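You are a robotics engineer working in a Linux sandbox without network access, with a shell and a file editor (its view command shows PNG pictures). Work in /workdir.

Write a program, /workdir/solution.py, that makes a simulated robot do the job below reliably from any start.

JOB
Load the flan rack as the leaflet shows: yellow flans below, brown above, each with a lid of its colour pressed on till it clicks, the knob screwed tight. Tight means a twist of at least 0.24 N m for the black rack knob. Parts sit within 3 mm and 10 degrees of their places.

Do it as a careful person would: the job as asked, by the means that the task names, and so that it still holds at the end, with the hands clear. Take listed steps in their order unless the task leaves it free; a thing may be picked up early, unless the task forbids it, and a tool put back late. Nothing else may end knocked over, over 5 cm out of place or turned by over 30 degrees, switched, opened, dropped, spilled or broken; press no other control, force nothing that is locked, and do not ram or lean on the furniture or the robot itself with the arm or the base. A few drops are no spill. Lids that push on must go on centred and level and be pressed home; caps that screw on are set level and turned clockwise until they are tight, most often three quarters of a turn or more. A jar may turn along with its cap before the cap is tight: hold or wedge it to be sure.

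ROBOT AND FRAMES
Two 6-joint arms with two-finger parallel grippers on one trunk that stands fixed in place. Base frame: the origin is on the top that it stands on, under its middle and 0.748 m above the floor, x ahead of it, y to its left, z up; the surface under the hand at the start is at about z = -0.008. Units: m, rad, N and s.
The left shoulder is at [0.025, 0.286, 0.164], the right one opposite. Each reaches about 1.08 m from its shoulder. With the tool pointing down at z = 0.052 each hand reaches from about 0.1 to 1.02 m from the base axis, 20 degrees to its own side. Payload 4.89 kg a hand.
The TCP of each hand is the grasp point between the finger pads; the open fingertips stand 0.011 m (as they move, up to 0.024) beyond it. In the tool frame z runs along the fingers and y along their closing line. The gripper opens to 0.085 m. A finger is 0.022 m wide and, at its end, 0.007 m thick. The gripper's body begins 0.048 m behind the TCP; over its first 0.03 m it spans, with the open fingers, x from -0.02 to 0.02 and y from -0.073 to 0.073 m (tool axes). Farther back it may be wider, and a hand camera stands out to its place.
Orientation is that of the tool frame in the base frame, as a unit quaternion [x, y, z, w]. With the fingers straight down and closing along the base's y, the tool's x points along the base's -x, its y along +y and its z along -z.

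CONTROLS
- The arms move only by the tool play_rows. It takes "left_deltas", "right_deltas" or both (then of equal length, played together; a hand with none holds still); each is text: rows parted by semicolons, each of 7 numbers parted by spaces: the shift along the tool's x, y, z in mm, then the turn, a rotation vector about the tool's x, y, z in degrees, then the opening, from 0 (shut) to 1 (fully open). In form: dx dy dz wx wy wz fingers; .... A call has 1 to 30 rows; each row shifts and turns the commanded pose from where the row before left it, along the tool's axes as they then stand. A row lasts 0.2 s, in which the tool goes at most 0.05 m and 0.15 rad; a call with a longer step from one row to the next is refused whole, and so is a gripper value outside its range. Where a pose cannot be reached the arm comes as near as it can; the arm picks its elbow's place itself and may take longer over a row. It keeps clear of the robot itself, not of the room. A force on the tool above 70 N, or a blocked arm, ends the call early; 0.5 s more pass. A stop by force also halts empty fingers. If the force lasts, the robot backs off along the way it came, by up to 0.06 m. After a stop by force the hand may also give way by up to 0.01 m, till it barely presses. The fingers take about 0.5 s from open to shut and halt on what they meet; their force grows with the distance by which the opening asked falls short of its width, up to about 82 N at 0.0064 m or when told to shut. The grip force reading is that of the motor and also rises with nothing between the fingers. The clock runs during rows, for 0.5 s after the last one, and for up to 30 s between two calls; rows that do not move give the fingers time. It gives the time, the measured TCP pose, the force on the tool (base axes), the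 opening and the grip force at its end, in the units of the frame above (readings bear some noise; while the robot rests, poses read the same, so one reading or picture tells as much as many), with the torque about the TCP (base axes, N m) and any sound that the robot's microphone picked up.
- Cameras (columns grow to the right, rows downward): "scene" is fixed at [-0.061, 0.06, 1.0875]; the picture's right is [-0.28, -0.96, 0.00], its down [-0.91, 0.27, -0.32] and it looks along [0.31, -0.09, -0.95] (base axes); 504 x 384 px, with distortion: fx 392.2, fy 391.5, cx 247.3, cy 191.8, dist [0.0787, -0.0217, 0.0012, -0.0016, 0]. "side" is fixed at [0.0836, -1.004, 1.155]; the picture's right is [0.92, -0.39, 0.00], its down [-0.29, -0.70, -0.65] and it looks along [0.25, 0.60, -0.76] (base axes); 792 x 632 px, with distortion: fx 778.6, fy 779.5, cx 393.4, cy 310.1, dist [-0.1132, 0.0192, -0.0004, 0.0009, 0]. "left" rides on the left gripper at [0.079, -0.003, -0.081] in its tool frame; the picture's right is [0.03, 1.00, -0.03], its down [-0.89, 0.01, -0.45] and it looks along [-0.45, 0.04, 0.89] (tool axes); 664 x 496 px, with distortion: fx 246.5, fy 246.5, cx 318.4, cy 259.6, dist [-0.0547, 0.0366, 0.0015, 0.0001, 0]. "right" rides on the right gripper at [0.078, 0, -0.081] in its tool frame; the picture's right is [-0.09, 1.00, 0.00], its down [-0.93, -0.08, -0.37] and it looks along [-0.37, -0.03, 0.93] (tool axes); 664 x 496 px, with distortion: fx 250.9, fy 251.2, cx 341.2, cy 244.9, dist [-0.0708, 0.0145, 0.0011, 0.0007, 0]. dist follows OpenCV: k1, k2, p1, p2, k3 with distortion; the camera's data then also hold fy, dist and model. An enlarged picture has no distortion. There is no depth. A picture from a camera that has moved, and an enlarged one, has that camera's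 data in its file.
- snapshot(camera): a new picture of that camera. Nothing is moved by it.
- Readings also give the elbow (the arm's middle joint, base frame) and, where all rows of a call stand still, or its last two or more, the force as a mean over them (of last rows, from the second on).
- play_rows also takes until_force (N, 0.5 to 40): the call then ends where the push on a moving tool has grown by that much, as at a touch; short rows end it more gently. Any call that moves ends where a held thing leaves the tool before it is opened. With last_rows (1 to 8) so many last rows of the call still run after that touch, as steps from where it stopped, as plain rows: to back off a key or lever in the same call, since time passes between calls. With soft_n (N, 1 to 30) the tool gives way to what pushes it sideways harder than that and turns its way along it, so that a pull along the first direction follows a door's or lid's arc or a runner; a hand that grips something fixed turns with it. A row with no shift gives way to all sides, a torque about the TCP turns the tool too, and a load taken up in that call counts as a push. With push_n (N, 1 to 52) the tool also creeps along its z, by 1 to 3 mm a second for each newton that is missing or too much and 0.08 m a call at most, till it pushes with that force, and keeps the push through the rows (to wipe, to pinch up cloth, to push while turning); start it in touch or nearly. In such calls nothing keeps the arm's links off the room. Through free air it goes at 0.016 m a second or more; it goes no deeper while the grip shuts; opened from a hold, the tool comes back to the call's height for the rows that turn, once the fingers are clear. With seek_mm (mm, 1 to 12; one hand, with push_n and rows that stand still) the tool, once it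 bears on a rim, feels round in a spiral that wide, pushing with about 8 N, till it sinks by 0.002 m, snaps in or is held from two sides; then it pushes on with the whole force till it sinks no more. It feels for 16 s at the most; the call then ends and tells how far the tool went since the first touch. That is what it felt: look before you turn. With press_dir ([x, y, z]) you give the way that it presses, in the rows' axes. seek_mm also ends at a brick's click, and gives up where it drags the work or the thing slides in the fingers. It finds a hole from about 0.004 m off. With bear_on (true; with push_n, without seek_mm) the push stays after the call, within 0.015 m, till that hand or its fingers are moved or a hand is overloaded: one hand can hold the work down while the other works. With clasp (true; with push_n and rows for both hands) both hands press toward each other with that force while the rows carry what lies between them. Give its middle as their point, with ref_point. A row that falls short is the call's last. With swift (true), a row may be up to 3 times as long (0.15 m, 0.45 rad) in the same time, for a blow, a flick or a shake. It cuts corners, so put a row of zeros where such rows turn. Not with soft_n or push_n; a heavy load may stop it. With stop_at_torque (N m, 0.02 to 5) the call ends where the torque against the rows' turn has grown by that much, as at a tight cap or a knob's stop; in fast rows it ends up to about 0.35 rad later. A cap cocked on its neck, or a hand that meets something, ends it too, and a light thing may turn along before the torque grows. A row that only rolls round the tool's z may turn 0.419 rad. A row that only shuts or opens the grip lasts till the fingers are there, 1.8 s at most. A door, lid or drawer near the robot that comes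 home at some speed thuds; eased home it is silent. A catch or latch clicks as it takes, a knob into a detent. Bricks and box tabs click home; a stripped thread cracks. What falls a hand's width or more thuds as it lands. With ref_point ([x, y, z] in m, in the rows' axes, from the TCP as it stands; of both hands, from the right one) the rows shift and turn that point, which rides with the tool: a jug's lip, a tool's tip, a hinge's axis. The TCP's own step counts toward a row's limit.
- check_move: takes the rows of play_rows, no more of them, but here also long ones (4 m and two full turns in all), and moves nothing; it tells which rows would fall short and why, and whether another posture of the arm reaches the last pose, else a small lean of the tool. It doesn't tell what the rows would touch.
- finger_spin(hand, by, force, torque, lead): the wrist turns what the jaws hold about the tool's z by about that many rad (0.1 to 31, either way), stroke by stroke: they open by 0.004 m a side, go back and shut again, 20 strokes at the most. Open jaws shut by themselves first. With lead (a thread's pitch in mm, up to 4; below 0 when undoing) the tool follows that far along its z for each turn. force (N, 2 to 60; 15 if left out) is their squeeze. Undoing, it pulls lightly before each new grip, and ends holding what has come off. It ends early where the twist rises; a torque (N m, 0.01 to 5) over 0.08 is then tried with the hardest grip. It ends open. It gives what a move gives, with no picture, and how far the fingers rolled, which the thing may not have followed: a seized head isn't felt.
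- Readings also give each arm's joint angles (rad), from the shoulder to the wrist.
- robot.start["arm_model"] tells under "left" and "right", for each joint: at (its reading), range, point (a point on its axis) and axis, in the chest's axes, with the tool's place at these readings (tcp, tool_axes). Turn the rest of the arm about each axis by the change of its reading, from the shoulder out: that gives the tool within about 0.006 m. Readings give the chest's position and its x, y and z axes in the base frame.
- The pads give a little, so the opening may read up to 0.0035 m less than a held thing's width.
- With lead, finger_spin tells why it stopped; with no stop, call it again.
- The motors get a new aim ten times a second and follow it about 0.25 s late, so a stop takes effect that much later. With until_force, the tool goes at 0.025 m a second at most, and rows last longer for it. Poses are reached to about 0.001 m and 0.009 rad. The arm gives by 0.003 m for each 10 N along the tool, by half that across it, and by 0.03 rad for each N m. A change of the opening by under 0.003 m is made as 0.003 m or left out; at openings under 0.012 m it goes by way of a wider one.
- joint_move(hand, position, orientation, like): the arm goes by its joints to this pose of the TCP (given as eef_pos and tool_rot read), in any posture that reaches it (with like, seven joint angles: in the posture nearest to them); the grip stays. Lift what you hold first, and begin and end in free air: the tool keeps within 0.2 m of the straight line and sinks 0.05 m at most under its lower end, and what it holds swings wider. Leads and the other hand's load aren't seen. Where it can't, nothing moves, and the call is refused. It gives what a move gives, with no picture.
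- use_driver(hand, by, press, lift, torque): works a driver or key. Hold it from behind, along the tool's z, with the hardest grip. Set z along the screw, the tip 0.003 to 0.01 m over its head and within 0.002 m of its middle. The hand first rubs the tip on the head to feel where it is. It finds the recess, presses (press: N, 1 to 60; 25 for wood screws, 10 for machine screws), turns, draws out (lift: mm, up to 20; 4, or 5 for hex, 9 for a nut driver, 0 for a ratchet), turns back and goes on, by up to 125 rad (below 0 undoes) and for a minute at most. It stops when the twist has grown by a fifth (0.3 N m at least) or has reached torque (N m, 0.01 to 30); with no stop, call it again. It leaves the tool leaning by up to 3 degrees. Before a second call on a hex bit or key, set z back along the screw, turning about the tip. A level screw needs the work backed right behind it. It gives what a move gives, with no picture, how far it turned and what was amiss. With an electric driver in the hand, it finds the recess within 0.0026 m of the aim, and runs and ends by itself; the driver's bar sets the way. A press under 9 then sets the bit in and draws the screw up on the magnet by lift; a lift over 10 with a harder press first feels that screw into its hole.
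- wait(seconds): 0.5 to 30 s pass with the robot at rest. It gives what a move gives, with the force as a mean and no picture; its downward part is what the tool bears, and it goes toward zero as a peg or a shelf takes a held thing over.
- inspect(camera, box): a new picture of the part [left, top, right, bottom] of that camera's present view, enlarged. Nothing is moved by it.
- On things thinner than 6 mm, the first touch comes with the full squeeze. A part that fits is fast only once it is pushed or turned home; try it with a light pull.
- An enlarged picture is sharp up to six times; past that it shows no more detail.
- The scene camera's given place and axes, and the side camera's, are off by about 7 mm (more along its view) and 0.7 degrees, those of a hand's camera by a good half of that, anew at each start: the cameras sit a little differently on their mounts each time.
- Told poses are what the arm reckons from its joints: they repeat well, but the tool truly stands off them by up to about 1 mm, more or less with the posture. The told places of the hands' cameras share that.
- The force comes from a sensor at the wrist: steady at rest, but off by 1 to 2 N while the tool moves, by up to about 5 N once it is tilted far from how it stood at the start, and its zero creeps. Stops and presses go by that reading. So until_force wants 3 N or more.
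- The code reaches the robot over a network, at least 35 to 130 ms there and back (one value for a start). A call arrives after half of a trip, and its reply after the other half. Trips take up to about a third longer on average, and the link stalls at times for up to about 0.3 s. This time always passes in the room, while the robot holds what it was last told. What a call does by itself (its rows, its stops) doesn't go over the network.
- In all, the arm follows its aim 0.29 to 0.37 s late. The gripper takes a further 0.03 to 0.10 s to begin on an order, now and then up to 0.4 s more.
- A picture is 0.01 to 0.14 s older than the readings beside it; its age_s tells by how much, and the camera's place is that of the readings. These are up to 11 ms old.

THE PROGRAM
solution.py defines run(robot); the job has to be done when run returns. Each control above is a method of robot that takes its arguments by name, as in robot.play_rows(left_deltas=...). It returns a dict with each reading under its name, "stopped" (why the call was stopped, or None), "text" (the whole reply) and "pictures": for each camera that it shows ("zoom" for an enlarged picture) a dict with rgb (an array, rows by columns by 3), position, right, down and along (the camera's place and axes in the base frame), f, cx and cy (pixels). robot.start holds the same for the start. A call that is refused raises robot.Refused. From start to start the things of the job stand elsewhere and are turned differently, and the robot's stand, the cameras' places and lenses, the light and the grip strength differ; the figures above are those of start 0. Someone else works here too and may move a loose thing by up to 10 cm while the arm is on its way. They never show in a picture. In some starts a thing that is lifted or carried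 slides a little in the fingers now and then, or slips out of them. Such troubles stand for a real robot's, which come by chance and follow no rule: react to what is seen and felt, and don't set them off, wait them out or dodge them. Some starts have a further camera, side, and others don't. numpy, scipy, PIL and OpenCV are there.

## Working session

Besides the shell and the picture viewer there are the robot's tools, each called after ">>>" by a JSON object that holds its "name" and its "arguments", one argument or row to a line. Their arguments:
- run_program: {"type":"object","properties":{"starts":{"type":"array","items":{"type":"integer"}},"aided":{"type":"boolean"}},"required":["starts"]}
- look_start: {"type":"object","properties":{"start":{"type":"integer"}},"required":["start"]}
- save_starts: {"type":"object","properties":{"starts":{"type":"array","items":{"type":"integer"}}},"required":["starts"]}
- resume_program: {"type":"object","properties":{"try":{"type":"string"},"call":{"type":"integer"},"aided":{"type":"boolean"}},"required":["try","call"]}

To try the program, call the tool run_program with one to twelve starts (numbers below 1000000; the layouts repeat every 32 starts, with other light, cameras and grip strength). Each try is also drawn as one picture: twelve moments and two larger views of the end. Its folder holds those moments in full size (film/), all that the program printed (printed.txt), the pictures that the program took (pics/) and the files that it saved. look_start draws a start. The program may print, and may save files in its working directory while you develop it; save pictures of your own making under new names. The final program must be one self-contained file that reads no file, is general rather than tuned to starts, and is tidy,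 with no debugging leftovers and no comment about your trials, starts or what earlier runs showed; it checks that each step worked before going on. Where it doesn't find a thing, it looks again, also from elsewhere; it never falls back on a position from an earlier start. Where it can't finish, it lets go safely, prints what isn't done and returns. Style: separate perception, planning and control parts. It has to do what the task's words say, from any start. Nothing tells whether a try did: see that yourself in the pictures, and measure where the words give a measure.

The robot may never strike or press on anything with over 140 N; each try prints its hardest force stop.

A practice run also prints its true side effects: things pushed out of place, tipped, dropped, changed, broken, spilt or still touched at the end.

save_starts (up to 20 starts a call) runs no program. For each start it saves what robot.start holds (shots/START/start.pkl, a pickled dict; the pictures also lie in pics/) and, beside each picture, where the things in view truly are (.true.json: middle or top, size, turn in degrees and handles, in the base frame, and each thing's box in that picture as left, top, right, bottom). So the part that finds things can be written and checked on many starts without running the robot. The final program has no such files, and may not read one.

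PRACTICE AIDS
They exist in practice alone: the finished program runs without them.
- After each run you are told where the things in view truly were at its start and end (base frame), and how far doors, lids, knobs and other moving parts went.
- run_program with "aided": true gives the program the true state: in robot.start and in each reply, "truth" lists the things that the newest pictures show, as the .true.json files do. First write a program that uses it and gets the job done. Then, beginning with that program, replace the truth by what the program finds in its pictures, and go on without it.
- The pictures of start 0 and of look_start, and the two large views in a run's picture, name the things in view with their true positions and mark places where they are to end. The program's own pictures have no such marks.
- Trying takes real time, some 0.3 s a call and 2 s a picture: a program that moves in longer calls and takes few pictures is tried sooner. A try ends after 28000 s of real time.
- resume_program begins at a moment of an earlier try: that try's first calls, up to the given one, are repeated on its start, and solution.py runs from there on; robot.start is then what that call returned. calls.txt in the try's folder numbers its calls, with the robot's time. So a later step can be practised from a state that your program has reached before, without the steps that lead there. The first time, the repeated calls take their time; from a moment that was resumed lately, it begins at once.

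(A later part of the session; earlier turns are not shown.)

>>> {"name": "run_program", "arguments": {
  "starts": [0,3,6,11,15,17,19,21,24,29]
}}

```text
start 0: the program ran to its end; ended at 49 s after 36 calls; force stops 0; side effects: none; picture: runs/006_start0/film.png
truly, at the start (base frame, m): rack foot middle [0.203, -0.091, 0.068], turned 105.0 degrees; three-cup tier middle [0.462, 0.255, 0.02], turned -86.0 degrees; three-cup tier middle [0.574, -0.408, 0.02], turned -52.0 degrees; egg flan middle [0.205, 0.262, 0.019], turned 29.0 degrees; egg flan middle [0.281, 0.122, 0.019], turned -82.0 degrees; egg flan middle [0.28, 0.024, 0.019], turned 142.0 degrees; coffee flan middle [0.295, 0.266, 0.019], turned 0.0 degrees; coffee flan middle [0.186, 0.176, 0.019], turned -45.0 degrees; coffee flan middle [0.186, 0.075, 0.019], turned 97.0 degrees; spoked lid guard middle [0.412, -0.04, 0.001], turned -81.0 degrees; yellow flan lid middle [0.289, -0.437, 0.004], turned -125.0 degrees; yellow flan lid middle [0.372, -0.404, 0.004], turned 75.0 degrees; yellow flan lid middle [0.244, -0.24, 0.004], turned -85.0 degrees; brown flan lid middle [0.33, -0.338, 0.004], turned -141.0 degrees; brown flan lid middle [0.163, -0.299, -0.002], turned -7.0 degrees; brown flan lid middle [0.319, -0.259, 0.004], turned 110.0 degrees
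truly, at the end (base frame, m): rack foot middle [0.203, -0.091, 0.068], turned 105.0 degrees; three-cup tier middle [0.462, 0.255, 0.02], turned -86.0 degrees; three-cup tier middle [0.574, -0.408, 0.02], turned -52.0 degrees; egg flan middle [0.205, 0.262, 0.019], turned 29.0 degrees; egg flan middle [0.281, 0.122, 0.019], turned -82.0 degrees; egg flan middle [0.28, 0.024, 0.019], turned 142.0 degrees; coffee flan middle [0.295, 0.266, 0.019], turned 0.0 degrees; coffee flan middle [0.186, 0.176, 0.019], turned -45.0 degrees; coffee flan middle [0.186, 0.075, 0.019], turned 97.0 degrees; spoked lid guard middle [0.412, -0.04, 0.001], turned -81.0 degrees; yellow flan lid middle [0.289, -0.437, 0.004], turned -125.0 degrees; yellow flan lid middle [0.372, -0.404, 0.004], turned 75.0 degrees; yellow flan lid middle [0.244, -0.24, 0.004], turned -85.0 degrees; brown flan lid middle [0.33, -0.338, 0.004], turned -141.0 degrees; brown flan lid middle [0.163, -0.299, -0.002], turned -7.0 degrees; brown flan lid middle [0.319, -0.259, 0.004], turned 110.0 degrees
18, 0.0, 1.754, 1.314, 1.58, -0.035]
zoom right 209.90151193506358 (498, 664, 3) 561.8 None
right [ 0.3998 -0.2742  0.276 ] [-0.2 -0.7 -0.9] [ 0.07 -0.05  0.09] [0.258, -0.236, 0.0, 1.972, 1.644, 1.908, -1.295]
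zoom right 224.92909760548048 (498, 664, 3) 521.2 None
right [ 0.3581 -0.1838  0.2661] [-0.3 -0.3 -0.4] [-0.16  0.32  0.11] [0.384, -0.37, 0.0, 2.122, 1.894, 1.681, -2.503]
zoom right 229.4321979389939 (498, 664, 3) 527.8 None
right [ 0.3057 -0.0991  0.2335] [-0.6 -0.5 -0.4] [ 0.03 -0.13 -0.12] [0.607, -0.309, 0.0, 2.175, 2.035, 1.616, 0.253]
zoom right 277.19181484473205 (498, 664, 3) 424.4 None
right [ 0.3477 -0.0867  0.2562] [-0.4 -0.9 -0.7] [ 0.02 -0.21  0.28] [0.349, -0.26, 0.0, 2.08, 1.883, 1.23, 1.759]
zoom right 236.44491245972617 (498, 664, 3) 508.5 None
right t 26.6 p [ 0.3988 -0.4205  0.3192] err [-1.2 -0.5 -0.8] [0.11 0.11 0.  ] F [ 0.1 -0.3  0.4] T [0.03 0.   0.01] w 0.0851 0.0
left [0.4155 0.2998 0.3214] [ 0.2 -0.2  0.1] [-0.1  -0.05 -0.13] [-0.031, -0.176, 0.0, 1.751, 1.314, 1.583, -0.028]
zoom left 210.98577053156384 (498, 664, 3) 568.9 None
left [0.4001 0.2737 0.2763] [ 0.1  0.2 -0.6] [ 0.03  0.2  -0.16] [0.262, -0.232, 0.0, 1.969, 1.641, 1.911, -1.29]
zoom left 212.19832220779634 (498, 664, 3) 568.9 None
left [0.3588 0.1832 0.266 ] [ 0.4 -0.3 -0.5] [ 0.11 -0.03 -0.34] [0.38, -0.368, 0.0, 2.119, 1.89, 1.676, -2.501]
zoom left 223.60757593459547 (498, 664, 3) 538.1 None
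left [0.3071 0.0985 0.2334] [ 0.8 -0.1 -0.5] [0.  0.1 0. ] [0.607, -0.305, 0.0, 2.171, 2.033, 1.614, 0.253]
zoom left 278.8368023856533 (498, 664, 3) 431.9 None
left [0.3483 0.0857 0.2567] [ 0.2 -0.1 -0.2] [ 0.07 -0.14 -0.27] [0.351, -0.258, 0.0, 2.08, 1.885, 1.23, 1.761]
zoom left 226.83585339188213 (498, 664, 3) 534.2 None
left t 49.2 p [0.3986 0.4202 0.3196] err [-1.4  0.2 -0.4] [ 0.    0.23 -0.34] F [0.7 0.1 0.4] T [-0.02  0.11 -0.01] w 0.0851 0.0
{'stopped': None, 'text': "right hand would fall short: row 1, 2 (row 1: the arm would meet the robot's body; short by 0.111 m and 0.0 rad; no clear posture reaches the last pose from here; it does with the tool turned by [-0.192, 0.192, 0.0] rad about the base axes)", 'right hand would fall short': "row 1, 2 (row 1: the arm would meet the robot's body; short by 0.111 m and 0.0 rad; no clear posture reaches the last pose from here; it does with the tool turned by [-0.192, 0.192, 0.0] rad about the base axes)", 'pictures': {}}
{'stopped': None, 'text': 'every row is in reach', 'every row is in reach': '', 'pictures': {}}

start 3: the program ran to its end; ended at 50 s after 36 calls; force stops 0; side effects: none; picture: runs/006_start3/film.png
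truly, at the start (base frame, m): rack foot middle [0.285, -0.063, 0.073], turned -78.0 degrees; three-cup tier middle [0.558, 0.229, 0.026], turned -65.0 degrees; three-cup tier middle [0.53, -0.454, 0.026], turned 112.0 degrees; egg flan middle [0.241, 0.058, 0.025], turned -101.0 degrees; egg flan middle [0.252, 0.151, 0.025], turned -14.0 degrees; egg flan middle [0.351, 0.241, 0.025], turned -80.0 degrees; coffee flan middle [0.255, 0.228, 0.025], turned 162.0 degrees; coffee flan middle [0.32, 0.153, 0.025], turned 176.0 degrees; coffee flan middle [0.353, 0.064, 0.025], turned -48.0 degrees; spoked lid guard middle [0.448, -0.016, 0.008], turned -102.0 degrees; yellow flan lid middle [0.328, -0.435, 0.011], turned 75.0 degrees; yellow flan lid middle [0.287, -0.342, 0.011], turned -152.0 degrees; yellow flan lid middle [0.319, -0.238, 0.011], turned 109.0 degrees; brown flan lid middle [0.393, -0.368, 0.011], turned 99.0 degrees; brown flan lid middle [0.194, -0.414, 0.005], turned -107.0 degrees; brown flan lid middle [0.219, -0.291, 0.011], turned -170.0 degrees
truly, at the end (base frame, m): rack foot middle [0.285, -0.063, 0.073], turned -78.0 degrees; three-cup tier middle [0.558, 0.229, 0.026], turned -65.0 degrees; three-cup tier middle [0.53, -0.454, 0.026], turned 112.0 degrees; egg flan middle [0.241, 0.058, 0.025], turned -101.0 degrees; egg flan middle [0.252, 0.151, 0.025], turned -14.0 degrees; egg flan middle [0.351, 0.241, 0.025], turned -80.0 degrees; coffee flan middle [0.255, 0.228, 0.025], turned 162.0 degrees; coffee flan middle [0.32, 0.153, 0.025], turned 176.0 degrees; coffee flan middle [0.353, 0.064, 0.025], turned -48.0 degrees; spoked lid guard middle [0.448, -0.016, 0.008], turned -102.0 degrees; yellow flan lid middle [0.328, -0.435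, 0.011], turned 75.0 degrees; yellow flan lid middle [0.287, -0.342, 0.011], turned -152.0 degrees; yellow flan lid middle [0.319, -0.238, 0.011], turned 109.0 degrees; brown flan lid middle [0.393, -0.368, 0.011], turned 99.0 degrees; brown flan lid middle [0.194, -0.414, 0.005], turned -107.0 degrees; brown flan lid middle [0.219, -0.291, 0.011], turned -170.0 degrees
.754, 1.312, 1.578, -0.035]
zoom right 213.53759162893115 (498, 664, 3) 564.6 None
right [ 0.3998 -0.2738  0.2764] [-0.2 -0.3 -0.5] [ 0.   0.2 -0. ] [0.262, -0.234, 0.0, 1.97, 1.641, 1.911, -1.293]
zoom right 229.09604959898155 (498, 664, 3) 520.7 None
right [ 0.3582 -0.184   0.2663] [-0.2 -0.5 -0.2] [-0.21 -0.14  0.09] [0.38, -0.368, 0.0, 2.117, 1.885, 1.676, -2.505]
zoom right 231.58850042860303 (498, 664, 3) 529.9 None
right [ 0.3061 -0.0992  0.2334] [-0.2 -0.6 -0.5] [-0.12  0.19  0.12] [0.604, -0.309, 0.0, 2.173, 2.032, 1.611, 0.253]
zoom right 279.54599597840263 (498, 664, 3) 431.4 None
right [ 0.3473 -0.0861  0.2567] [-0.8 -0.3 -0.2] [ 0.05 -0.21  0.13] [0.351, -0.26, 0.0, 2.079, 1.881, 1.23, 1.759]
zoom right 238.7552053854702 (498, 664, 3) 511.7 None
right t 27.2 p [ 0.3991 -0.4203  0.3198] err [-0.9 -0.3 -0.2] [0.11 0.34 0.11] F [ 0.2  0.9 -0.1] T [-0.11  0.05 -0.01] w 0.0851 0.0
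left [0.4155 0.2997 0.3208] [ 0.2 -0.3 -0.5] [ 0.13  0.06 -0.1 ] [-0.033, -0.176, 0.0, 1.752, 1.314, 1.578, -0.031]
zoom left 201.77204103551495 (498, 664, 3) 561.1 None
left [0.4    0.2737 0.2767] [ 0.   0.2 -0.2] [-0.01  0.03  0.08] [0.26, -0.236, 0.0, 1.97, 1.642, 1.908, -1.297]
zoom left 211.56267601468406 (498, 664, 3) 533.5 None
left [0.3588 0.1836 0.2664] [ 0.4  0.1 -0.1] [ 0.07 -0.04  0.13] [0.38, -0.368, 0.0, 2.117, 1.888, 1.676, -2.508]
zoom left 219.41077272835238 (498, 664, 3) 534.2 None
left [0.3067 0.0986 0.2336] [ 0.4  0.  -0.3] [-0.12  0.    0.13] [0.609, -0.305, 0.0, 2.171, 2.033, 1.618, 0.255]
zoom left 267.6805457554534 (498, 664, 3) 423.5 None
left [0.348  0.0857 0.2571] [-0.1 -0.1  0.2] [ 0.14 -0.16  0.24] [0.353, -0.26, 0.0, 2.08, 1.887, 1.232, 1.756]
zoom left 224.76615011841463 (498, 664, 3) 516.0 None
left t 49.9 p [0.3997 0.4197 0.3199] err [-0.3 -0.3 -0.1] [ 0.11  0.11 -0.11] F [-0.9  1.6  1. ] T [-0.23 -0.12  0.01] w 0.0851 0.1
{'stopped': None, 'text': "right hand would fall short: row 1, 2 (row 1: the arm would meet the robot's body; short by 0.111 m and 0.0 rad; no clear posture reaches the last pose from here; it does with the tool turned by [-0.192, 0.192, 0.0] rad about the base axes)", 'right hand would fall short': "row 1, 2 (row 1: the arm would meet the robot's body; short by 0.111 m and 0.0 rad; no clear posture reaches the last pose from here; it does with the tool turned by [-0.192, 0.192, 0.0] rad about the base axes)", 'pictures': {}}
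{'stopped': None, 'text': 'every row is in reach', 'every row is in reach': '', 'pictures': {}}

start 6: the program ran to its end; ended at 51 s after 36 calls; force stops 0; side effects: none; picture: runs/006_start6/film.png
truly, at the start (base frame, m): rack foot middle [0.26, 0.011, 0.071], turned -104.0 degrees; three-cup tier middle [0.565, 0.237, 0.023], turned 121.0 degrees; three-cup tier middle [0.383, -0.336, 0.023], turned 23.0 degrees; egg flan middle [0.297, 0.345, 0.023], turned -81.0 degrees; egg flan middle [0.305, 0.266, 0.023], turned -24.0 degrees; egg flan middle [0.356, 0.165, 0.023], turned 28.0 degrees; coffee flan middle [0.396, 0.226, 0.023], turned 18.0 degrees; coffee flan middle [0.411, 0.298, 0.023], turned -134.0 degrees; coffee flan middle [0.231, 0.157, 0.026], turned -165.0 degrees; spoked lid guard middle [0.43, 0.067, 0.005], turned -113.0 degrees; yellow flan lid middle [0.131, -0.295, 0.008], turned 171.0 degrees; yellow flan lid middle [0.238, -0.23, 0.008], turned 157.0 degrees; yellow flan lid middle [0.157, -0.226, 0.008], turned 35.0 degrees; brown flan lid middle [0.211, -0.313, 0.008], turned -169.0 degrees; brown flan lid middle [0.267, -0.145, 0.008], turned 36.0 degrees; brown flan lid middle [0.179, -0.099, 0.008], turned 165.0 degrees
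truly, at the end (base frame, m): rack foot middle [0.26, 0.011, 0.071], turned -104.0 degrees; three-cup tier middle [0.565, 0.237, 0.023], turned 121.0 degrees; three-cup tier middle [0.383, -0.336, 0.023], turned 23.0 degrees; egg flan middle [0.297, 0.345, 0.023], turned -81.0 degrees; egg flan middle [0.305, 0.266, 0.023], turned -24.0 degrees; egg flan middle [0.356, 0.165, 0.023], turned 28.0 degrees; coffee flan middle [0.396, 0.226, 0.023], turned 18.0 degrees; coffee flan middle [0.411, 0.298, 0.023], turned -134.0 degrees; coffee flan middle [0.231, 0.157, 0.026], turned -165.0 degrees; spoked lid guard middle [0.43, 0.067, 0.005], turned -113.0 degrees; yellow flan lid middle [0.131, -0.295, 0.008], turned 171.0 degrees; yellow flan lid middle [0.238, -0.23, 0.008], turned 157.0 degrees; yellow flan lid middle [0.157, -0.226, 0.008], turned 35.0 degrees; brown flan lid middle [0.211, -0.313, 0.008], turned -169.0 degrees; brown flan lid middle [0.267, -0.145, 0.008], turned 36.0 degrees; brown flan lid middle [0.179, -0.099, 0.008], turned 165.0 degrees
 0.0, 1.752, 1.312, 1.58, -0.035]
zoom right 177.63613994018118 (498, 664, 3) 557.9 None
right [ 0.3994 -0.2741  0.2764] [-0.6 -0.6 -0.5] [ 0.09 -0.05 -0.07] [0.26, -0.237, 0.0, 1.972, 1.644, 1.909, -1.297]
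zoom right 177.24625960755293 (498, 664, 3) 565.6 None
right [ 0.3581 -0.184   0.266 ] [-0.3 -0.5 -0.5] [-0.2   0.1   0.22] [0.382, -0.368, 0.0, 2.119, 1.888, 1.679, -2.503]
zoom right 192.53266423942566 (498, 664, 3) 525.4 None
right [ 0.3061 -0.0987  0.234 ] [-0.2 -0.1  0.1] [0.02 0.09 0.22] [0.607, -0.307, 0.0, 2.171, 2.032, 1.614, 0.258]
zoom right 243.39055580250826 (498, 664, 3) 404.8 None
right [ 0.3482 -0.0863  0.2573] [ 0.1 -0.5  0.4] [-0.13 -0.07  0.1 ] [0.347, -0.262, 0.0, 2.082, 1.885, 1.229, 1.758]
zoom right 193.73263740076993 (498, 664, 3) 525.1 None
right t 27.3 p [ 0.3991 -0.4206  0.3196] err [-0.9 -0.6 -0.4] [-0.34  0.23  0.  ] F [-0.1  0.7 -0.5] T [-0.11 -0.01 -0.01] w 0.0851 0.0
left [0.4159 0.2997 0.3217] [ 0.6 -0.3  0.4] [ 0.13 -0.05 -0.1 ] [-0.035, -0.176, 0.0, 1.751, 1.312, 1.578, -0.031]
zoom left 209.0639820458997 (498, 664, 3) 537.5 None
left [0.4006 0.2733 0.2775] [ 0.6 -0.2  0.6] [0.07 0.11 0.09] [0.26, -0.232, 0.0, 1.965, 1.637, 1.908, -1.295]
zoom left 211.16986783148812 (498, 664, 3) 538.0 None
left [0.3594 0.1833 0.2673] [ 1.  -0.2  0.8] [0.05 0.19 0.01] [0.382, -0.368, 0.0, 2.117, 1.89, 1.677, -2.506]
zoom left 223.08221695643738 (498, 664, 3) 526.3 None
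left [0.3067 0.0984 0.2342] [ 0.4 -0.2  0.3] [ 0.07 -0.26  0.22] [0.607, -0.309, 0.0, 2.173, 2.037, 1.616, 0.251]
zoom left 279.97427314514175 (498, 664, 3) 399.8 None
left [0.3487 0.0861 0.2574] [0.6 0.3 0.5] [-0.22 -0.04  0.01] [0.347, -0.257, 0.0, 2.075, 1.876, 1.227, 1.754]
zoom left 226.7042586925138 (498, 664, 3) 515.1 None
left t 50.5 p [0.3988 0.42   0.3205] err [-1.2  0.   0.5] [0.   0.11 0.  ] F [ 0.3 -0.5 -0.6] T [0.07 0.03 0.  ] w 0.0851 0.1
{'stopped': None, 'text': "right hand would fall short: row 1, 2 (row 1: the arm would meet the robot's body; short by 0.111 m and 0.0 rad; no clear posture reaches the last pose from here; it does with the tool turned by [-0.192, 0.192, 0.0] rad about the base axes)", 'right hand would fall short': "row 1, 2 (row 1: the arm would meet the robot's body; short by 0.111 m and 0.0 rad; no clear posture reaches the last pose from here; it does with the tool turned by [-0.192, 0.192, 0.0] rad about the base axes)", 'pictures': {}}
{'stopped': None, 'text': 'every row is in reach', 'every row is in reach': '', 'pictures': {}}

start 11: the program ran to its end; ended at 48 s after 36 calls; force stops 0; side effects: none; picture: runs/006_start11/film.png
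truly, at the start (base frame, m): rack foot middle [0.279, 0.031, 0.064], turned -89.0 degrees; three-cup tier middle [0.604, 0.234, 0.017], turned -17.0 degrees; three-cup tier middle [0.395, -0.354, 0.017], turned 29.0 degrees; egg flan middle [0.275, 0.166, 0.017], turned -96.0 degrees; egg flan middle [0.399, 0.235, 0.017], turned 143.0 degrees; egg flan middle [0.343, 0.389, 0.017], turned 64.0 degrees; coffee flan middle [0.373, 0.169, 0.017], turned 16.0 degrees; coffee flan middle [0.291, 0.271, 0.017], turned 146.0 degrees; coffee flan middle [0.44, 0.322, 0.017], turned 41.0 degrees; spoked lid guard middle [0.45, 0.085, -0.001], turned -117.0 degrees; yellow flan lid middle [0.306, -0.111, 0.002], turned 98.0 degrees; yellow flan lid middle [0.294, -0.199, 0.002], turned -62.0 degrees; yellow flan lid middle [0.215, -0.11, 0.002], turned 179.0 degrees; brown flan lid middle [0.252, -0.306, 0.002], turned -58.0 degrees; brown flan lid middle [0.08, -0.262, -0.004], turned 149.0 degrees; brown flan lid middle [0.172, -0.303, 0.002], turned 121.0 degrees
truly, at the end (base frame, m): rack foot middle [0.279, 0.031, 0.064], turned -89.0 degrees; three-cup tier middle [0.604, 0.234, 0.017], turned -17.0 degrees; three-cup tier middle [0.395, -0.354, 0.017], turned 29.0 degrees; egg flan middle [0.275, 0.166, 0.017], turned -96.0 degrees; egg flan middle [0.399, 0.235, 0.017], turned 143.0 degrees; egg flan middle [0.343, 0.389, 0.017], turned 64.0 degrees; coffee flan middle [0.373, 0.169, 0.017], turned 16.0 degrees; coffee flan middle [0.291, 0.271, 0.017], turned 146.0 degrees; coffee flan middle [0.44, 0.322, 0.017], turned 41.0 degrees; spoked lid guard middle [0.45, 0.085, -0.001], turned -117.0 degrees; yellow flan lid middle [0.306, -0.111, 0.002],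 turned 98.0 degrees; yellow flan lid middle [0.294, -0.199, 0.002], turned -62.0 degrees; yellow flan lid middle [0.215, -0.11, 0.002], turned 179.0 degrees; brown flan lid middle [0.252, -0.306, 0.002], turned -58.0 degrees; brown flan lid middle [0.08, -0.262, -0.004], turned 149.0 degrees; brown flan lid middle [0.172, -0.303, 0.002], turned 121.0 degrees
.749, 1.309, 1.581, -0.033]
zoom right 178.48218216780373 (498, 664, 3) 566.2 None
right [ 0.3994 -0.2733  0.2771] [-0.6  0.2  0.2] [ 0.12 -0.21 -0.23] [0.26, -0.237, 0.0, 1.97, 1.641, 1.904, -1.299]
zoom right 194.72150599987341 (498, 664, 3) 516.0 None
right [ 0.358  -0.1832  0.267 ] [-0.4  0.3  0.5] [-0.05  0.31  0.23] [0.384, -0.372, 0.0, 2.119, 1.892, 1.679, -2.499]
zoom right 200.67615173859943 (498, 664, 3) 516.0 None
right [ 0.3065 -0.0987  0.2343] [ 0.2 -0.1  0.4] [0.34 0.27 0.21] [0.611, -0.304, 0.0, 2.166, 2.026, 1.621, 0.262]
zoom right 241.8070127024092 (498, 664, 3) 417.0 None
right [ 0.3479 -0.0855  0.2565] [-0.2  0.3 -0.4] [ 0.22 -0.04 -0.01] [0.351, -0.258, 0.0, 2.079, 1.881, 1.227, 1.756]
zoom right 207.53497124118007 (498, 664, 3) 493.9 None
right t 26.0 p [ 0.3987 -0.4202  0.3205] err [-1.3 -0.2  0.5] [-0.23  0.11  0.11] F [-0.3 -0.8 -0.2] T [ 0.1  -0.02 -0.01] w 0.0852 0.0
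left [0.4151 0.3    0.3211] [-0.2  0.  -0.2] [0.23 0.06 0.03] [-0.035, -0.178, 0.0, 1.752, 1.312, 1.576, -0.035]
zoom left 224.2546432623054 (498, 664, 3) 580.4 None
left [0.4    0.2733 0.2766] [ 0.  -0.2 -0.3] [ 0.19  0.2  -0.13] [0.262, -0.232, 0.0, 1.967, 1.637, 1.909, -1.29]
zoom left 234.57187627449719 (498, 664, 3) 552.3 None
left [0.3584 0.183  0.2665] [-0.  -0.5 -0. ] [ 0.17  0.21 -0.11] [0.384, -0.368, 0.0, 2.119, 1.892, 1.679, -2.501]
zoom left 246.67836145741427 (498, 664, 3) 539.5 None
left [0.3064 0.0982 0.2331] [ 0.1 -0.4 -0.8] [-0.13 -0.11  0.24] [0.609, -0.305, 0.0, 2.173, 2.039, 1.616, 0.253]
zoom left 304.5458670573751 (498, 664, 3) 424.6 None
left [0.3479 0.0856 0.257 ] [-0.2 -0.2  0.1] [ 0.05  0.02 -0.11] [0.351, -0.26, 0.0, 2.08, 1.885, 1.227, 1.759]
zoom left 251.77606372052963 (498, 664, 3) 525.5 None
left t 48.0 p [0.3991 0.4197 0.3193] err [-0.9 -0.3 -0.7] [ 0.34  0.11 -0.34] F [ 0.3 -0.4  0. ] T [0.06 0.04 0.02] w 0.0852 0.0
{'stopped': None, 'text': "right hand would fall short: row 1, 2 (row 1: the arm would meet the robot's body; short by 0.111 m and 0.0 rad; no clear posture reaches the last pose from here; it does with the tool turned by [-0.192, 0.192, 0.0] rad about the base axes)", 'right hand would fall short': "row 1, 2 (row 1: the arm would meet the robot's body; short by 0.111 m and 0.0 rad; no clear posture reaches the last pose from here; it does with the tool turned by [-0.192, 0.192, 0.0] rad about the base axes)", 'pictures': {}}
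{'stopped': None, 'text': 'every row is in reach', 'every row is in reach': '', 'pictures': {}}

start 15: the program ran to its end; ended at 47 s after 36 calls; force stops 0; side effects: none; picture: runs/006_start15/film.png
truly, at the start (base frame, m): rack foot middle [0.294, -0.024, 0.072], turned -82.0 degrees; three-cup tier middle [0.633, 0.254, 0.025], turned -123.0 degrees; three-cup tier middle [0.507, -0.37, 0.025], turned -162.0 degrees; egg flan middle [0.374, 0.349, 0.025], turned 128.0 degrees; egg flan middle [0.313, 0.251, 0.025], turned 58.0 degrees; egg flan middle [0.262, 0.178, 0.025], turned 69.0 degrees; coffee flan middle [0.31, 0.358, 0.025], turned 169.0 degrees; coffee flan middle [0.41, 0.264, 0.025], turned -135.0 degrees; coffee flan middle [0.38, 0.176, 0.025], turned -133.0 degrees; spoked lid guard middle [0.453, 0.057, 0.007], turned -99.0 degrees; yellow flan lid middle [0.204, -0.351, 0.011], turned -13.0 degrees; yellow flan lid middle [0.333, -0.257, 0.011], turned -59.0 degrees; yellow flan lid middle [0.308, -0.342, 0.011], turned -47.0 degrees; brown flan lid middle [0.329, -0.188, 0.011], turned -84.0 degrees; brown flan lid middle [0.137, -0.256, 0.004], turned -67.0 degrees; brown flan lid middle [0.221, -0.149, 0.011], turned 76.0 degrees
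truly, at the end (base frame, m): rack foot middle [0.294, -0.024, 0.072], turned -82.0 degrees; three-cup tier middle [0.633, 0.254, 0.025], turned -123.0 degrees; three-cup tier middle [0.507, -0.37, 0.025], turned -162.0 degrees; egg flan middle [0.374, 0.349, 0.025], turned 128.0 degrees; egg flan middle [0.313, 0.251, 0.025], turned 58.0 degrees; egg flan middle [0.262, 0.178, 0.025], turned 69.0 degrees; coffee flan middle [0.31, 0.358, 0.025], turned 169.0 degrees; coffee flan middle [0.41, 0.264, 0.025], turned -135.0 degrees; coffee flan middle [0.38, 0.176, 0.025], turned -133.0 degrees; spoked lid guard middle [0.453, 0.057, 0.007], turned -99.0 degrees; yellow flan lid middle [0.204, -0.351, 0.011], turned -13.0 degrees; yellow flan lid middle [0.333, -0.257, 0.011], turned -59.0 degrees; yellow flan lid middle [0.308, -0.342, 0.011], turned -47.0 degrees; brown flan lid middle [0.329, -0.188, 0.011], turned -84.0 degrees; brown flan lid middle [0.137, -0.256, 0.004], turned -67.0 degrees; brown flan lid middle [0.221, -0.149, 0.011], turned 76.0 degrees
 1.754, 1.316, 1.578, -0.033]
zoom right 291.03802540748393 (498, 664, 3) 545.6 None
right [ 0.4001 -0.2728  0.2766] [ 0.1  0.7 -0.3] [ 0.09 -0.05 -0.07] [0.262, -0.234, 0.0, 1.969, 1.642, 1.908, -1.293]
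zoom right 303.111272055249 (498, 664, 3) 564.5 None
right [ 0.3585 -0.1834  0.2663] [ 0.1  0.1 -0.2] [-0.07  0.08  0.11] [0.382, -0.37, 0.0, 2.119, 1.89, 1.677, -2.505]
zoom right 326.96755993510277 (498, 664, 3) 508.1 None
right [ 0.3065 -0.0981  0.2339] [ 0.2  0.5 -0. ] [-0.09  0.07  0.23] [0.607, -0.305, 0.0, 2.171, 2.033, 1.614, 0.257]
zoom right 408.5568912551492 (498, 664, 3) 484.1 None
right [ 0.3482 -0.0854  0.2572] [0.1 0.4 0.3] [ 0.03 -0.05  0.12] [0.349, -0.258, 0.0, 2.077, 1.88, 1.227, 1.758]
zoom right 331.84878849508766 (498, 664, 3) 494.2 None
right t 25.4 p [ 0.3993 -0.4202  0.3201] err [-0.7 -0.2  0.1] [-0.11  0.34  0.  ] F [-0.6 -0.1  0.3] T [ 0.   -0.07  0.02] w 0.0852 0.0
left [0.4151 0.2996 0.3214] [-0.2 -0.4  0.1] [ 0.11 -0.18  0.01] [-0.035, -0.18, 0.0, 1.754, 1.316, 1.578, -0.033]
zoom left 201.9627915131046 (498, 664, 3) 532.8 None
left [0.3998 0.2731 0.2769] [-0.2 -0.4  0. ] [-0.   0.2  0. ] [0.264, -0.232, 0.0, 1.967, 1.637, 1.911, -1.29]
zoom left 202.39392481174173 (498, 664, 3) 545.4 None
left [0.3585 0.1834 0.2665] [ 0.1 -0.1 -0. ] [ 0.09 -0.04 -0.1 ] [0.382, -0.368, 0.0, 2.117, 1.888, 1.677, -2.503]
zoom left 219.79043457301984 (498, 664, 3) 514.0 None
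left [0.3065 0.0987 0.2335] [ 0.2  0.1 -0.4] [ 0.09  0.08 -0.25] [0.606, -0.307, 0.0, 2.173, 2.033, 1.614, 0.258]
zoom left 277.6291811569557 (498, 664, 3) 383.6 None
left [0.3485 0.0857 0.2568] [ 0.4 -0.1 -0.1] [ 0.23 -0.15 -0.24] [0.351, -0.26, 0.0, 2.08, 1.887, 1.23, 1.761]
zoom left 221.52528159372275 (498, 664, 3) 507.7 None
left t 47.0 p [0.3995 0.4197 0.3198] err [-0.5 -0.3 -0.2] [ 0.    0.   -0.11] F [-0.1  0.  -0.1] T [ 0.   -0.03 -0.02] w 0.0852 0.0
{'stopped': None, 'text': "right hand would fall short: row 1, 2 (row 1: the arm would meet the robot's body; short by 0.111 m and 0.0 rad; no clear posture reaches the last pose from here; it does with the tool turned by [-0.192, 0.192, 0.0] rad about the base axes)", 'right hand would fall short': "row 1, 2 (row 1: the arm would meet the robot's body; short by 0.111 m and 0.0 rad; no clear posture reaches the last pose from here; it does with the tool turned by [-0.192, 0.192, 0.0] rad about the base axes)", 'pictures': {}}
{'stopped': None, 'text': 'every row is in reach', 'every row is in reach': '', 'pictures': {}}

start 17: the program ran to its end; ended at 48 s after 36 calls; force stops 0; side effects: none; picture: runs/006_start17/film.png
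truly, at the start (base frame, m): rack foot middle [0.249, -0.028, 0.068], turned -79.0 degrees; three-cup tier middle [0.527, 0.323, 0.019], turned -91.0 degrees; three-cup tier middle [0.489, -0.362, 0.019], turned -15.0 degrees; egg flan middle [0.243, 0.309, 0.019], turned -54.0 degrees; egg flan middle [0.236, 0.247, 0.019], turned -15.0 degrees; egg flan middle [0.327, 0.152, 0.019], turned -35.0 degrees; coffee flan middle [0.35, 0.356, 0.025], turned 39.0 degrees; coffee flan middle [0.327, 0.252, 0.019], turned 119.0 degrees; coffee flan middle [0.21, 0.107, 0.023], turned 74.0 degrees; spoked lid guard middle [0.428, 0.069, 0.001], turned -91.0 degrees; yellow flan lid middle [0.244, -0.287, 0.004], turned 75.0 degrees; yellow flan lid middle [0.318, -0.197, 0.004], turned -63.0 degrees; yellow flan lid middle [0.354, -0.344, 0.004], turned -28.0 degrees; brown flan lid middle [0.347, -0.265, 0.004], turned -154.0 degrees; brown flan lid middle [0.242, -0.418, 0.01], turned 63.0 degrees; brown flan lid middle [0.218, -0.197, 0.004], turned 116.0 degrees
truly, at the end (base frame, m): rack foot middle [0.249, -0.028, 0.068], turned -79.0 degrees; three-cup tier middle [0.527, 0.323, 0.019], turned -91.0 degrees; three-cup tier middle [0.489, -0.362, 0.019], turned -15.0 degrees; egg flan middle [0.243, 0.309, 0.019], turned -54.0 degrees; egg flan middle [0.236, 0.247, 0.019], turned -15.0 degrees; egg flan middle [0.327, 0.152, 0.019], turned -35.0 degrees; coffee flan middle [0.35, 0.356, 0.025], turned 39.0 degrees; coffee flan middle [0.327, 0.252, 0.019], turned 119.0 degrees; coffee flan middle [0.21, 0.107, 0.023], turned 74.0 degrees; spoked lid guard middle [0.428, 0.069, 0.001], turned -91.0 degrees; yellow flan lid middle [0.244, -0.287, 0.004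], turned 75.0 degrees; yellow flan lid middle [0.318, -0.197, 0.004], turned -63.0 degrees; yellow flan lid middle [0.354, -0.344, 0.004], turned -28.0 degrees; brown flan lid middle [0.347, -0.265, 0.004], turned -154.0 degrees; brown flan lid middle [0.242, -0.418, 0.01], turned 63.0 degrees; brown flan lid middle [0.218, -0.197, 0.004], turned 116.0 degrees
33, -0.175, 0.0, 1.749, 1.311, 1.581, -0.033]
zoom right 245.70453462842855 (498, 664, 3) 527.5 None
right [ 0.4002 -0.2734  0.2774] [0.2 0.1 0.5] [-0.15  0.03 -0.11] [0.26, -0.234, 0.0, 1.965, 1.637, 1.906, -1.297]
zoom right 245.74475298286342 (498, 664, 3) 534.4 None
right [ 0.3589 -0.1834  0.2667] [0.5 0.1 0.2] [-0.17 -0.02 -0.25] [0.382, -0.367, 0.0, 2.117, 1.888, 1.677, -2.508]
zoom right 257.01295038814277 (498, 664, 3) 530.2 None
right [ 0.3064 -0.0983  0.2343] [0.1 0.3 0.4] [0.14 0.   0.1 ] [0.609, -0.307, 0.0, 2.171, 2.032, 1.618, 0.258]
zoom right 319.5227198325941 (498, 664, 3) 412.4 None
right [ 0.3481 -0.0858  0.2575] [0.  0.  0.6] [-0.03  0.19 -0.14] [0.347, -0.262, 0.0, 2.08, 1.881, 1.225, 1.752]
zoom right 260.7225966567362 (498, 664, 3) 521.6 None
right t 25.8 p [ 0.3991 -0.4203  0.3206] err [-0.9 -0.3  0.6] [-0.34  0.23  0.  ] F [-0.2 -0.2 -0.5] T [ 0.02 -0.02  0.  ] w 0.0852 0.0
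left [0.4154 0.3    0.3209] [ 0.1  0.  -0.4] [0.   0.06 0.  ] [-0.033, -0.176, 0.0, 1.751, 1.311, 1.58, -0.033]
zoom left 197.6517145466738 (498, 664, 3) 532.7 None
left [0.3998 0.2734 0.277 ] [-0.2 -0.1  0.1] [ 0.09  0.11 -0.07] [0.262, -0.234, 0.0, 1.969, 1.639, 1.909, -1.29]
zoom left 194.09524804119712 (498, 664, 3) 551.7 None
left [0.3582 0.183  0.2664] [-0.2 -0.5 -0.1] [-0.06  0.18 -0.13] [0.382, -0.372, 0.0, 2.121, 1.894, 1.676, -2.503]
zoom left 207.15135252634357 (498, 664, 3) 529.4 None
left [0.3057 0.0982 0.2334] [-0.6 -0.4 -0.5] [-0.08  0.23  0.12] [0.609, -0.305, 0.0, 2.171, 2.03, 1.616, 0.255]
zoom left 260.48511827874506 (498, 664, 3) 406.5 None
left [0.3475 0.0852 0.2569] [-0.6 -0.6  0. ] [ 0.05  0.02 -0.11] [0.351, -0.26, 0.0, 2.08, 1.883, 1.227, 1.759]
zoom left 208.8834008046106 (498, 664, 3) 523.8 None
left t 47.6 p [0.399  0.4195 0.3195] err [-1.  -0.5 -0.5] [0.11 0.11 0.  ] F [ 0.5 -0.9 -0.4] T [0.13 0.05 0.  ] w 0.0852 0.0
{'stopped': None, 'text': "right hand would fall short: row 1, 2 (row 1: the arm would meet the robot's body; short by 0.111 m and 0.0 rad; no clear posture reaches the last pose from here; it does with the tool turned by [-0.192, 0.192, 0.0] rad about the base axes)", 'right hand would fall short': "row 1, 2 (row 1: the arm would meet the robot's body; short by 0.111 m and 0.0 rad; no clear posture reaches the last pose from here; it does with the tool turned by [-0.192, 0.192, 0.0] rad about the base axes)", 'pictures': {}}
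{'stopped': None, 'text': 'every row is in reach', 'every row is in reach': '', 'pictures': {}}

start 19: the program ran to its end; ended at 49 s after 36 calls; force stops 0; side effects: none; picture: runs/006_start19/film.png
truly, at the start (base frame, m): rack foot middle [0.304, -0.029, 0.07], turned -69.0 degrees; three-cup tier middle [0.516, 0.277, 0.024], turned -92.0 degrees; three-cup tier middle [0.534, -0.399, 0.024], turned -130.0 degrees; egg flan middle [0.266, 0.128, 0.024], turned 139.0 degrees; egg flan middle [0.266, 0.192, 0.024], turned -121.0 degrees; egg flan middle [0.351, 0.147, 0.024], turned -112.0 degrees; coffee flan middle [0.262, 0.271, 0.024], turned 133.0 degrees; coffee flan middle [0.34, 0.281, 0.024], turned -33.0 degrees; coffee flan middle [0.336, 0.216, 0.024], turned -43.0 degrees; spoked lid guard middle [0.447, 0.03, 0.006], turned -87.0 degrees; yellow flan lid middle [0.356, -0.207, 0.01], turned 39.0 degrees; yellow flan lid middle [0.348, -0.287, 0.01], turned 49.0 degrees; yellow flan lid middle [0.253, -0.211, 0.01], turned 74.0 degrees; brown flan lid middle [0.346, -0.374, 0.01], turned -14.0 degrees; brown flan lid middle [0.198, -0.387, 0.003], turned 134.0 degrees; brown flan lid middle [0.275, -0.368, 0.01], turned 2.0 degrees
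truly, at the end (base frame, m): rack foot middle [0.304, -0.029, 0.07], turned -69.0 degrees; three-cup tier middle [0.516, 0.277, 0.024], turned -92.0 degrees; three-cup tier middle [0.534, -0.399, 0.024], turned -130.0 degrees; egg flan middle [0.266, 0.128, 0.024], turned 139.0 degrees; egg flan middle [0.266, 0.192, 0.024], turned -121.0 degrees; egg flan middle [0.351, 0.147, 0.024], turned -112.0 degrees; coffee flan middle [0.262, 0.271, 0.024], turned 133.0 degrees; coffee flan middle [0.34, 0.281, 0.024], turned -33.0 degrees; coffee flan middle [0.336, 0.216, 0.024], turned -43.0 degrees; spoked lid guard middle [0.447, 0.03, 0.006], turned -87.0 degrees; yellow flan lid middle [0.356, -0.207, 0.01], turned 39.0 degrees; yellow flan lid middle [0.348, -0.287, 0.01], turned 49.0 degrees; yellow flan lid middle [0.253, -0.211, 0.01], turned 74.0 degrees; brown flan lid middle [0.346, -0.374, 0.01], turned -14.0 degrees; brown flan lid middle [0.198, -0.387, 0.003], turned 134.0 degrees; brown flan lid middle [0.275, -0.368, 0.01], turned 2.0 degrees
0.178, 0.0, 1.752, 1.316, 1.578, -0.035]
zoom right 212.36371586263806 (498, 664, 3) 542.6 None
right [ 0.4008 -0.2737  0.2777] [ 0.8 -0.2  0.8] [ 0.25 -0.05 -0.04] [0.26, -0.234, 0.0, 1.967, 1.642, 1.909, -1.297]
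zoom right 212.6360370870054 (498, 664, 3) 545.6 None
right [ 0.3595 -0.184   0.2667] [ 1.1 -0.5  0.2] [-0.07  0.19  0.23] [0.38, -0.368, 0.0, 2.119, 1.892, 1.677, -2.503]
zoom right 228.16310127108196 (498, 664, 3) 517.9 None
right [ 0.3072 -0.0994  0.2345] [ 0.9 -0.8  0.6] [ 0.06 -0.24 -0.01] [0.604, -0.309, 0.0, 2.173, 2.037, 1.614, 0.251]
zoom right 288.0318651885891 (498, 664, 3) 400.9 None
right [ 0.3483 -0.086   0.2568] [ 0.2 -0.2 -0.1] [ 0.23 -0.2  -0.01] [0.349, -0.257, 0.0, 2.077, 1.88, 1.23, 1.756]
zoom right 230.95276270139902 (498, 664, 3) 509.1 None
right t 27.2 p [ 0.3994 -0.4206  0.3196] err [-0.6 -0.6 -0.4] [0.11 0.23 0.  ] F [1.1 0.8 0.5] T [-0.11  0.17  0.  ] w 0.0851 0.0
left [0.4156 0.3    0.3218] [0.3 0.  0.5] [-0.11  0.06 -0.01] [-0.033, -0.175, 0.0, 1.749, 1.309, 1.581, -0.031]
zoom left 285.23133646196686 (498, 664, 3) 588.3 None
left [0.4002 0.2742 0.277 ] [0.2 0.7 0.1] [ 0.15 -0.13  0.11] [0.258, -0.234, 0.0, 1.967, 1.639, 1.906, -1.299]
zoom left 312.657099691937 (498, 664, 3) 702.5 None
left [0.3584 0.1841 0.267 ] [-0.   0.6  0.5] [ 0.19 -0.03  0.02] [0.38, -0.37, 0.0, 2.115, 1.885, 1.677, -2.506]
zoom left 325.7502193910915 (498, 664, 3) 522.6 None
left [0.3067 0.0989 0.2337] [ 0.4  0.3 -0.2] [-0.03 -0.02 -0.11] [0.606, -0.307, 0.0, 2.171, 2.033, 1.614, 0.255]
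zoom left 394.78743574898016 (498, 664, 3) 444.4 None
left [0.3481 0.0866 0.2576] [0.  0.8 0.7] [-0.15 -0.13  0.02] [0.347, -0.258, 0.0, 2.075, 1.874, 1.229, 1.752]
zoom left 335.4671283525588 (498, 664, 3) 514.8 None
left t 48.5 p [0.3991 0.4206 0.3206] err [-0.9  0.6  0.6] [0.23 0.   0.11] F [-0.3 -0.4  0.2] T [ 0.08 -0.08  0.02] w 0.0851 0.1
{'stopped': None, 'text': "right hand would fall short: row 1, 2 (row 1: the arm would meet the robot's body; short by 0.111 m and 0.0 rad; no clear posture reaches the last pose from here; it does with the tool turned by [-0.192, 0.192, 0.0] rad about the base axes)", 'right hand would fall short': "row 1, 2 (row 1: the arm would meet the robot's body; short by 0.111 m and 0.0 rad; no clear posture reaches the last pose from here; it does with the tool turned by [-0.192, 0.192, 0.0] rad about the base axes)", 'pictures': {}}
{'stopped': None, 'text': 'every row is in reach', 'every row is in reach': '', 'pictures': {}}

start 21: the program ran to its end; ended at 48 s after 36 calls; force stops 0; side effects: none; picture: runs/006_start21/film.png
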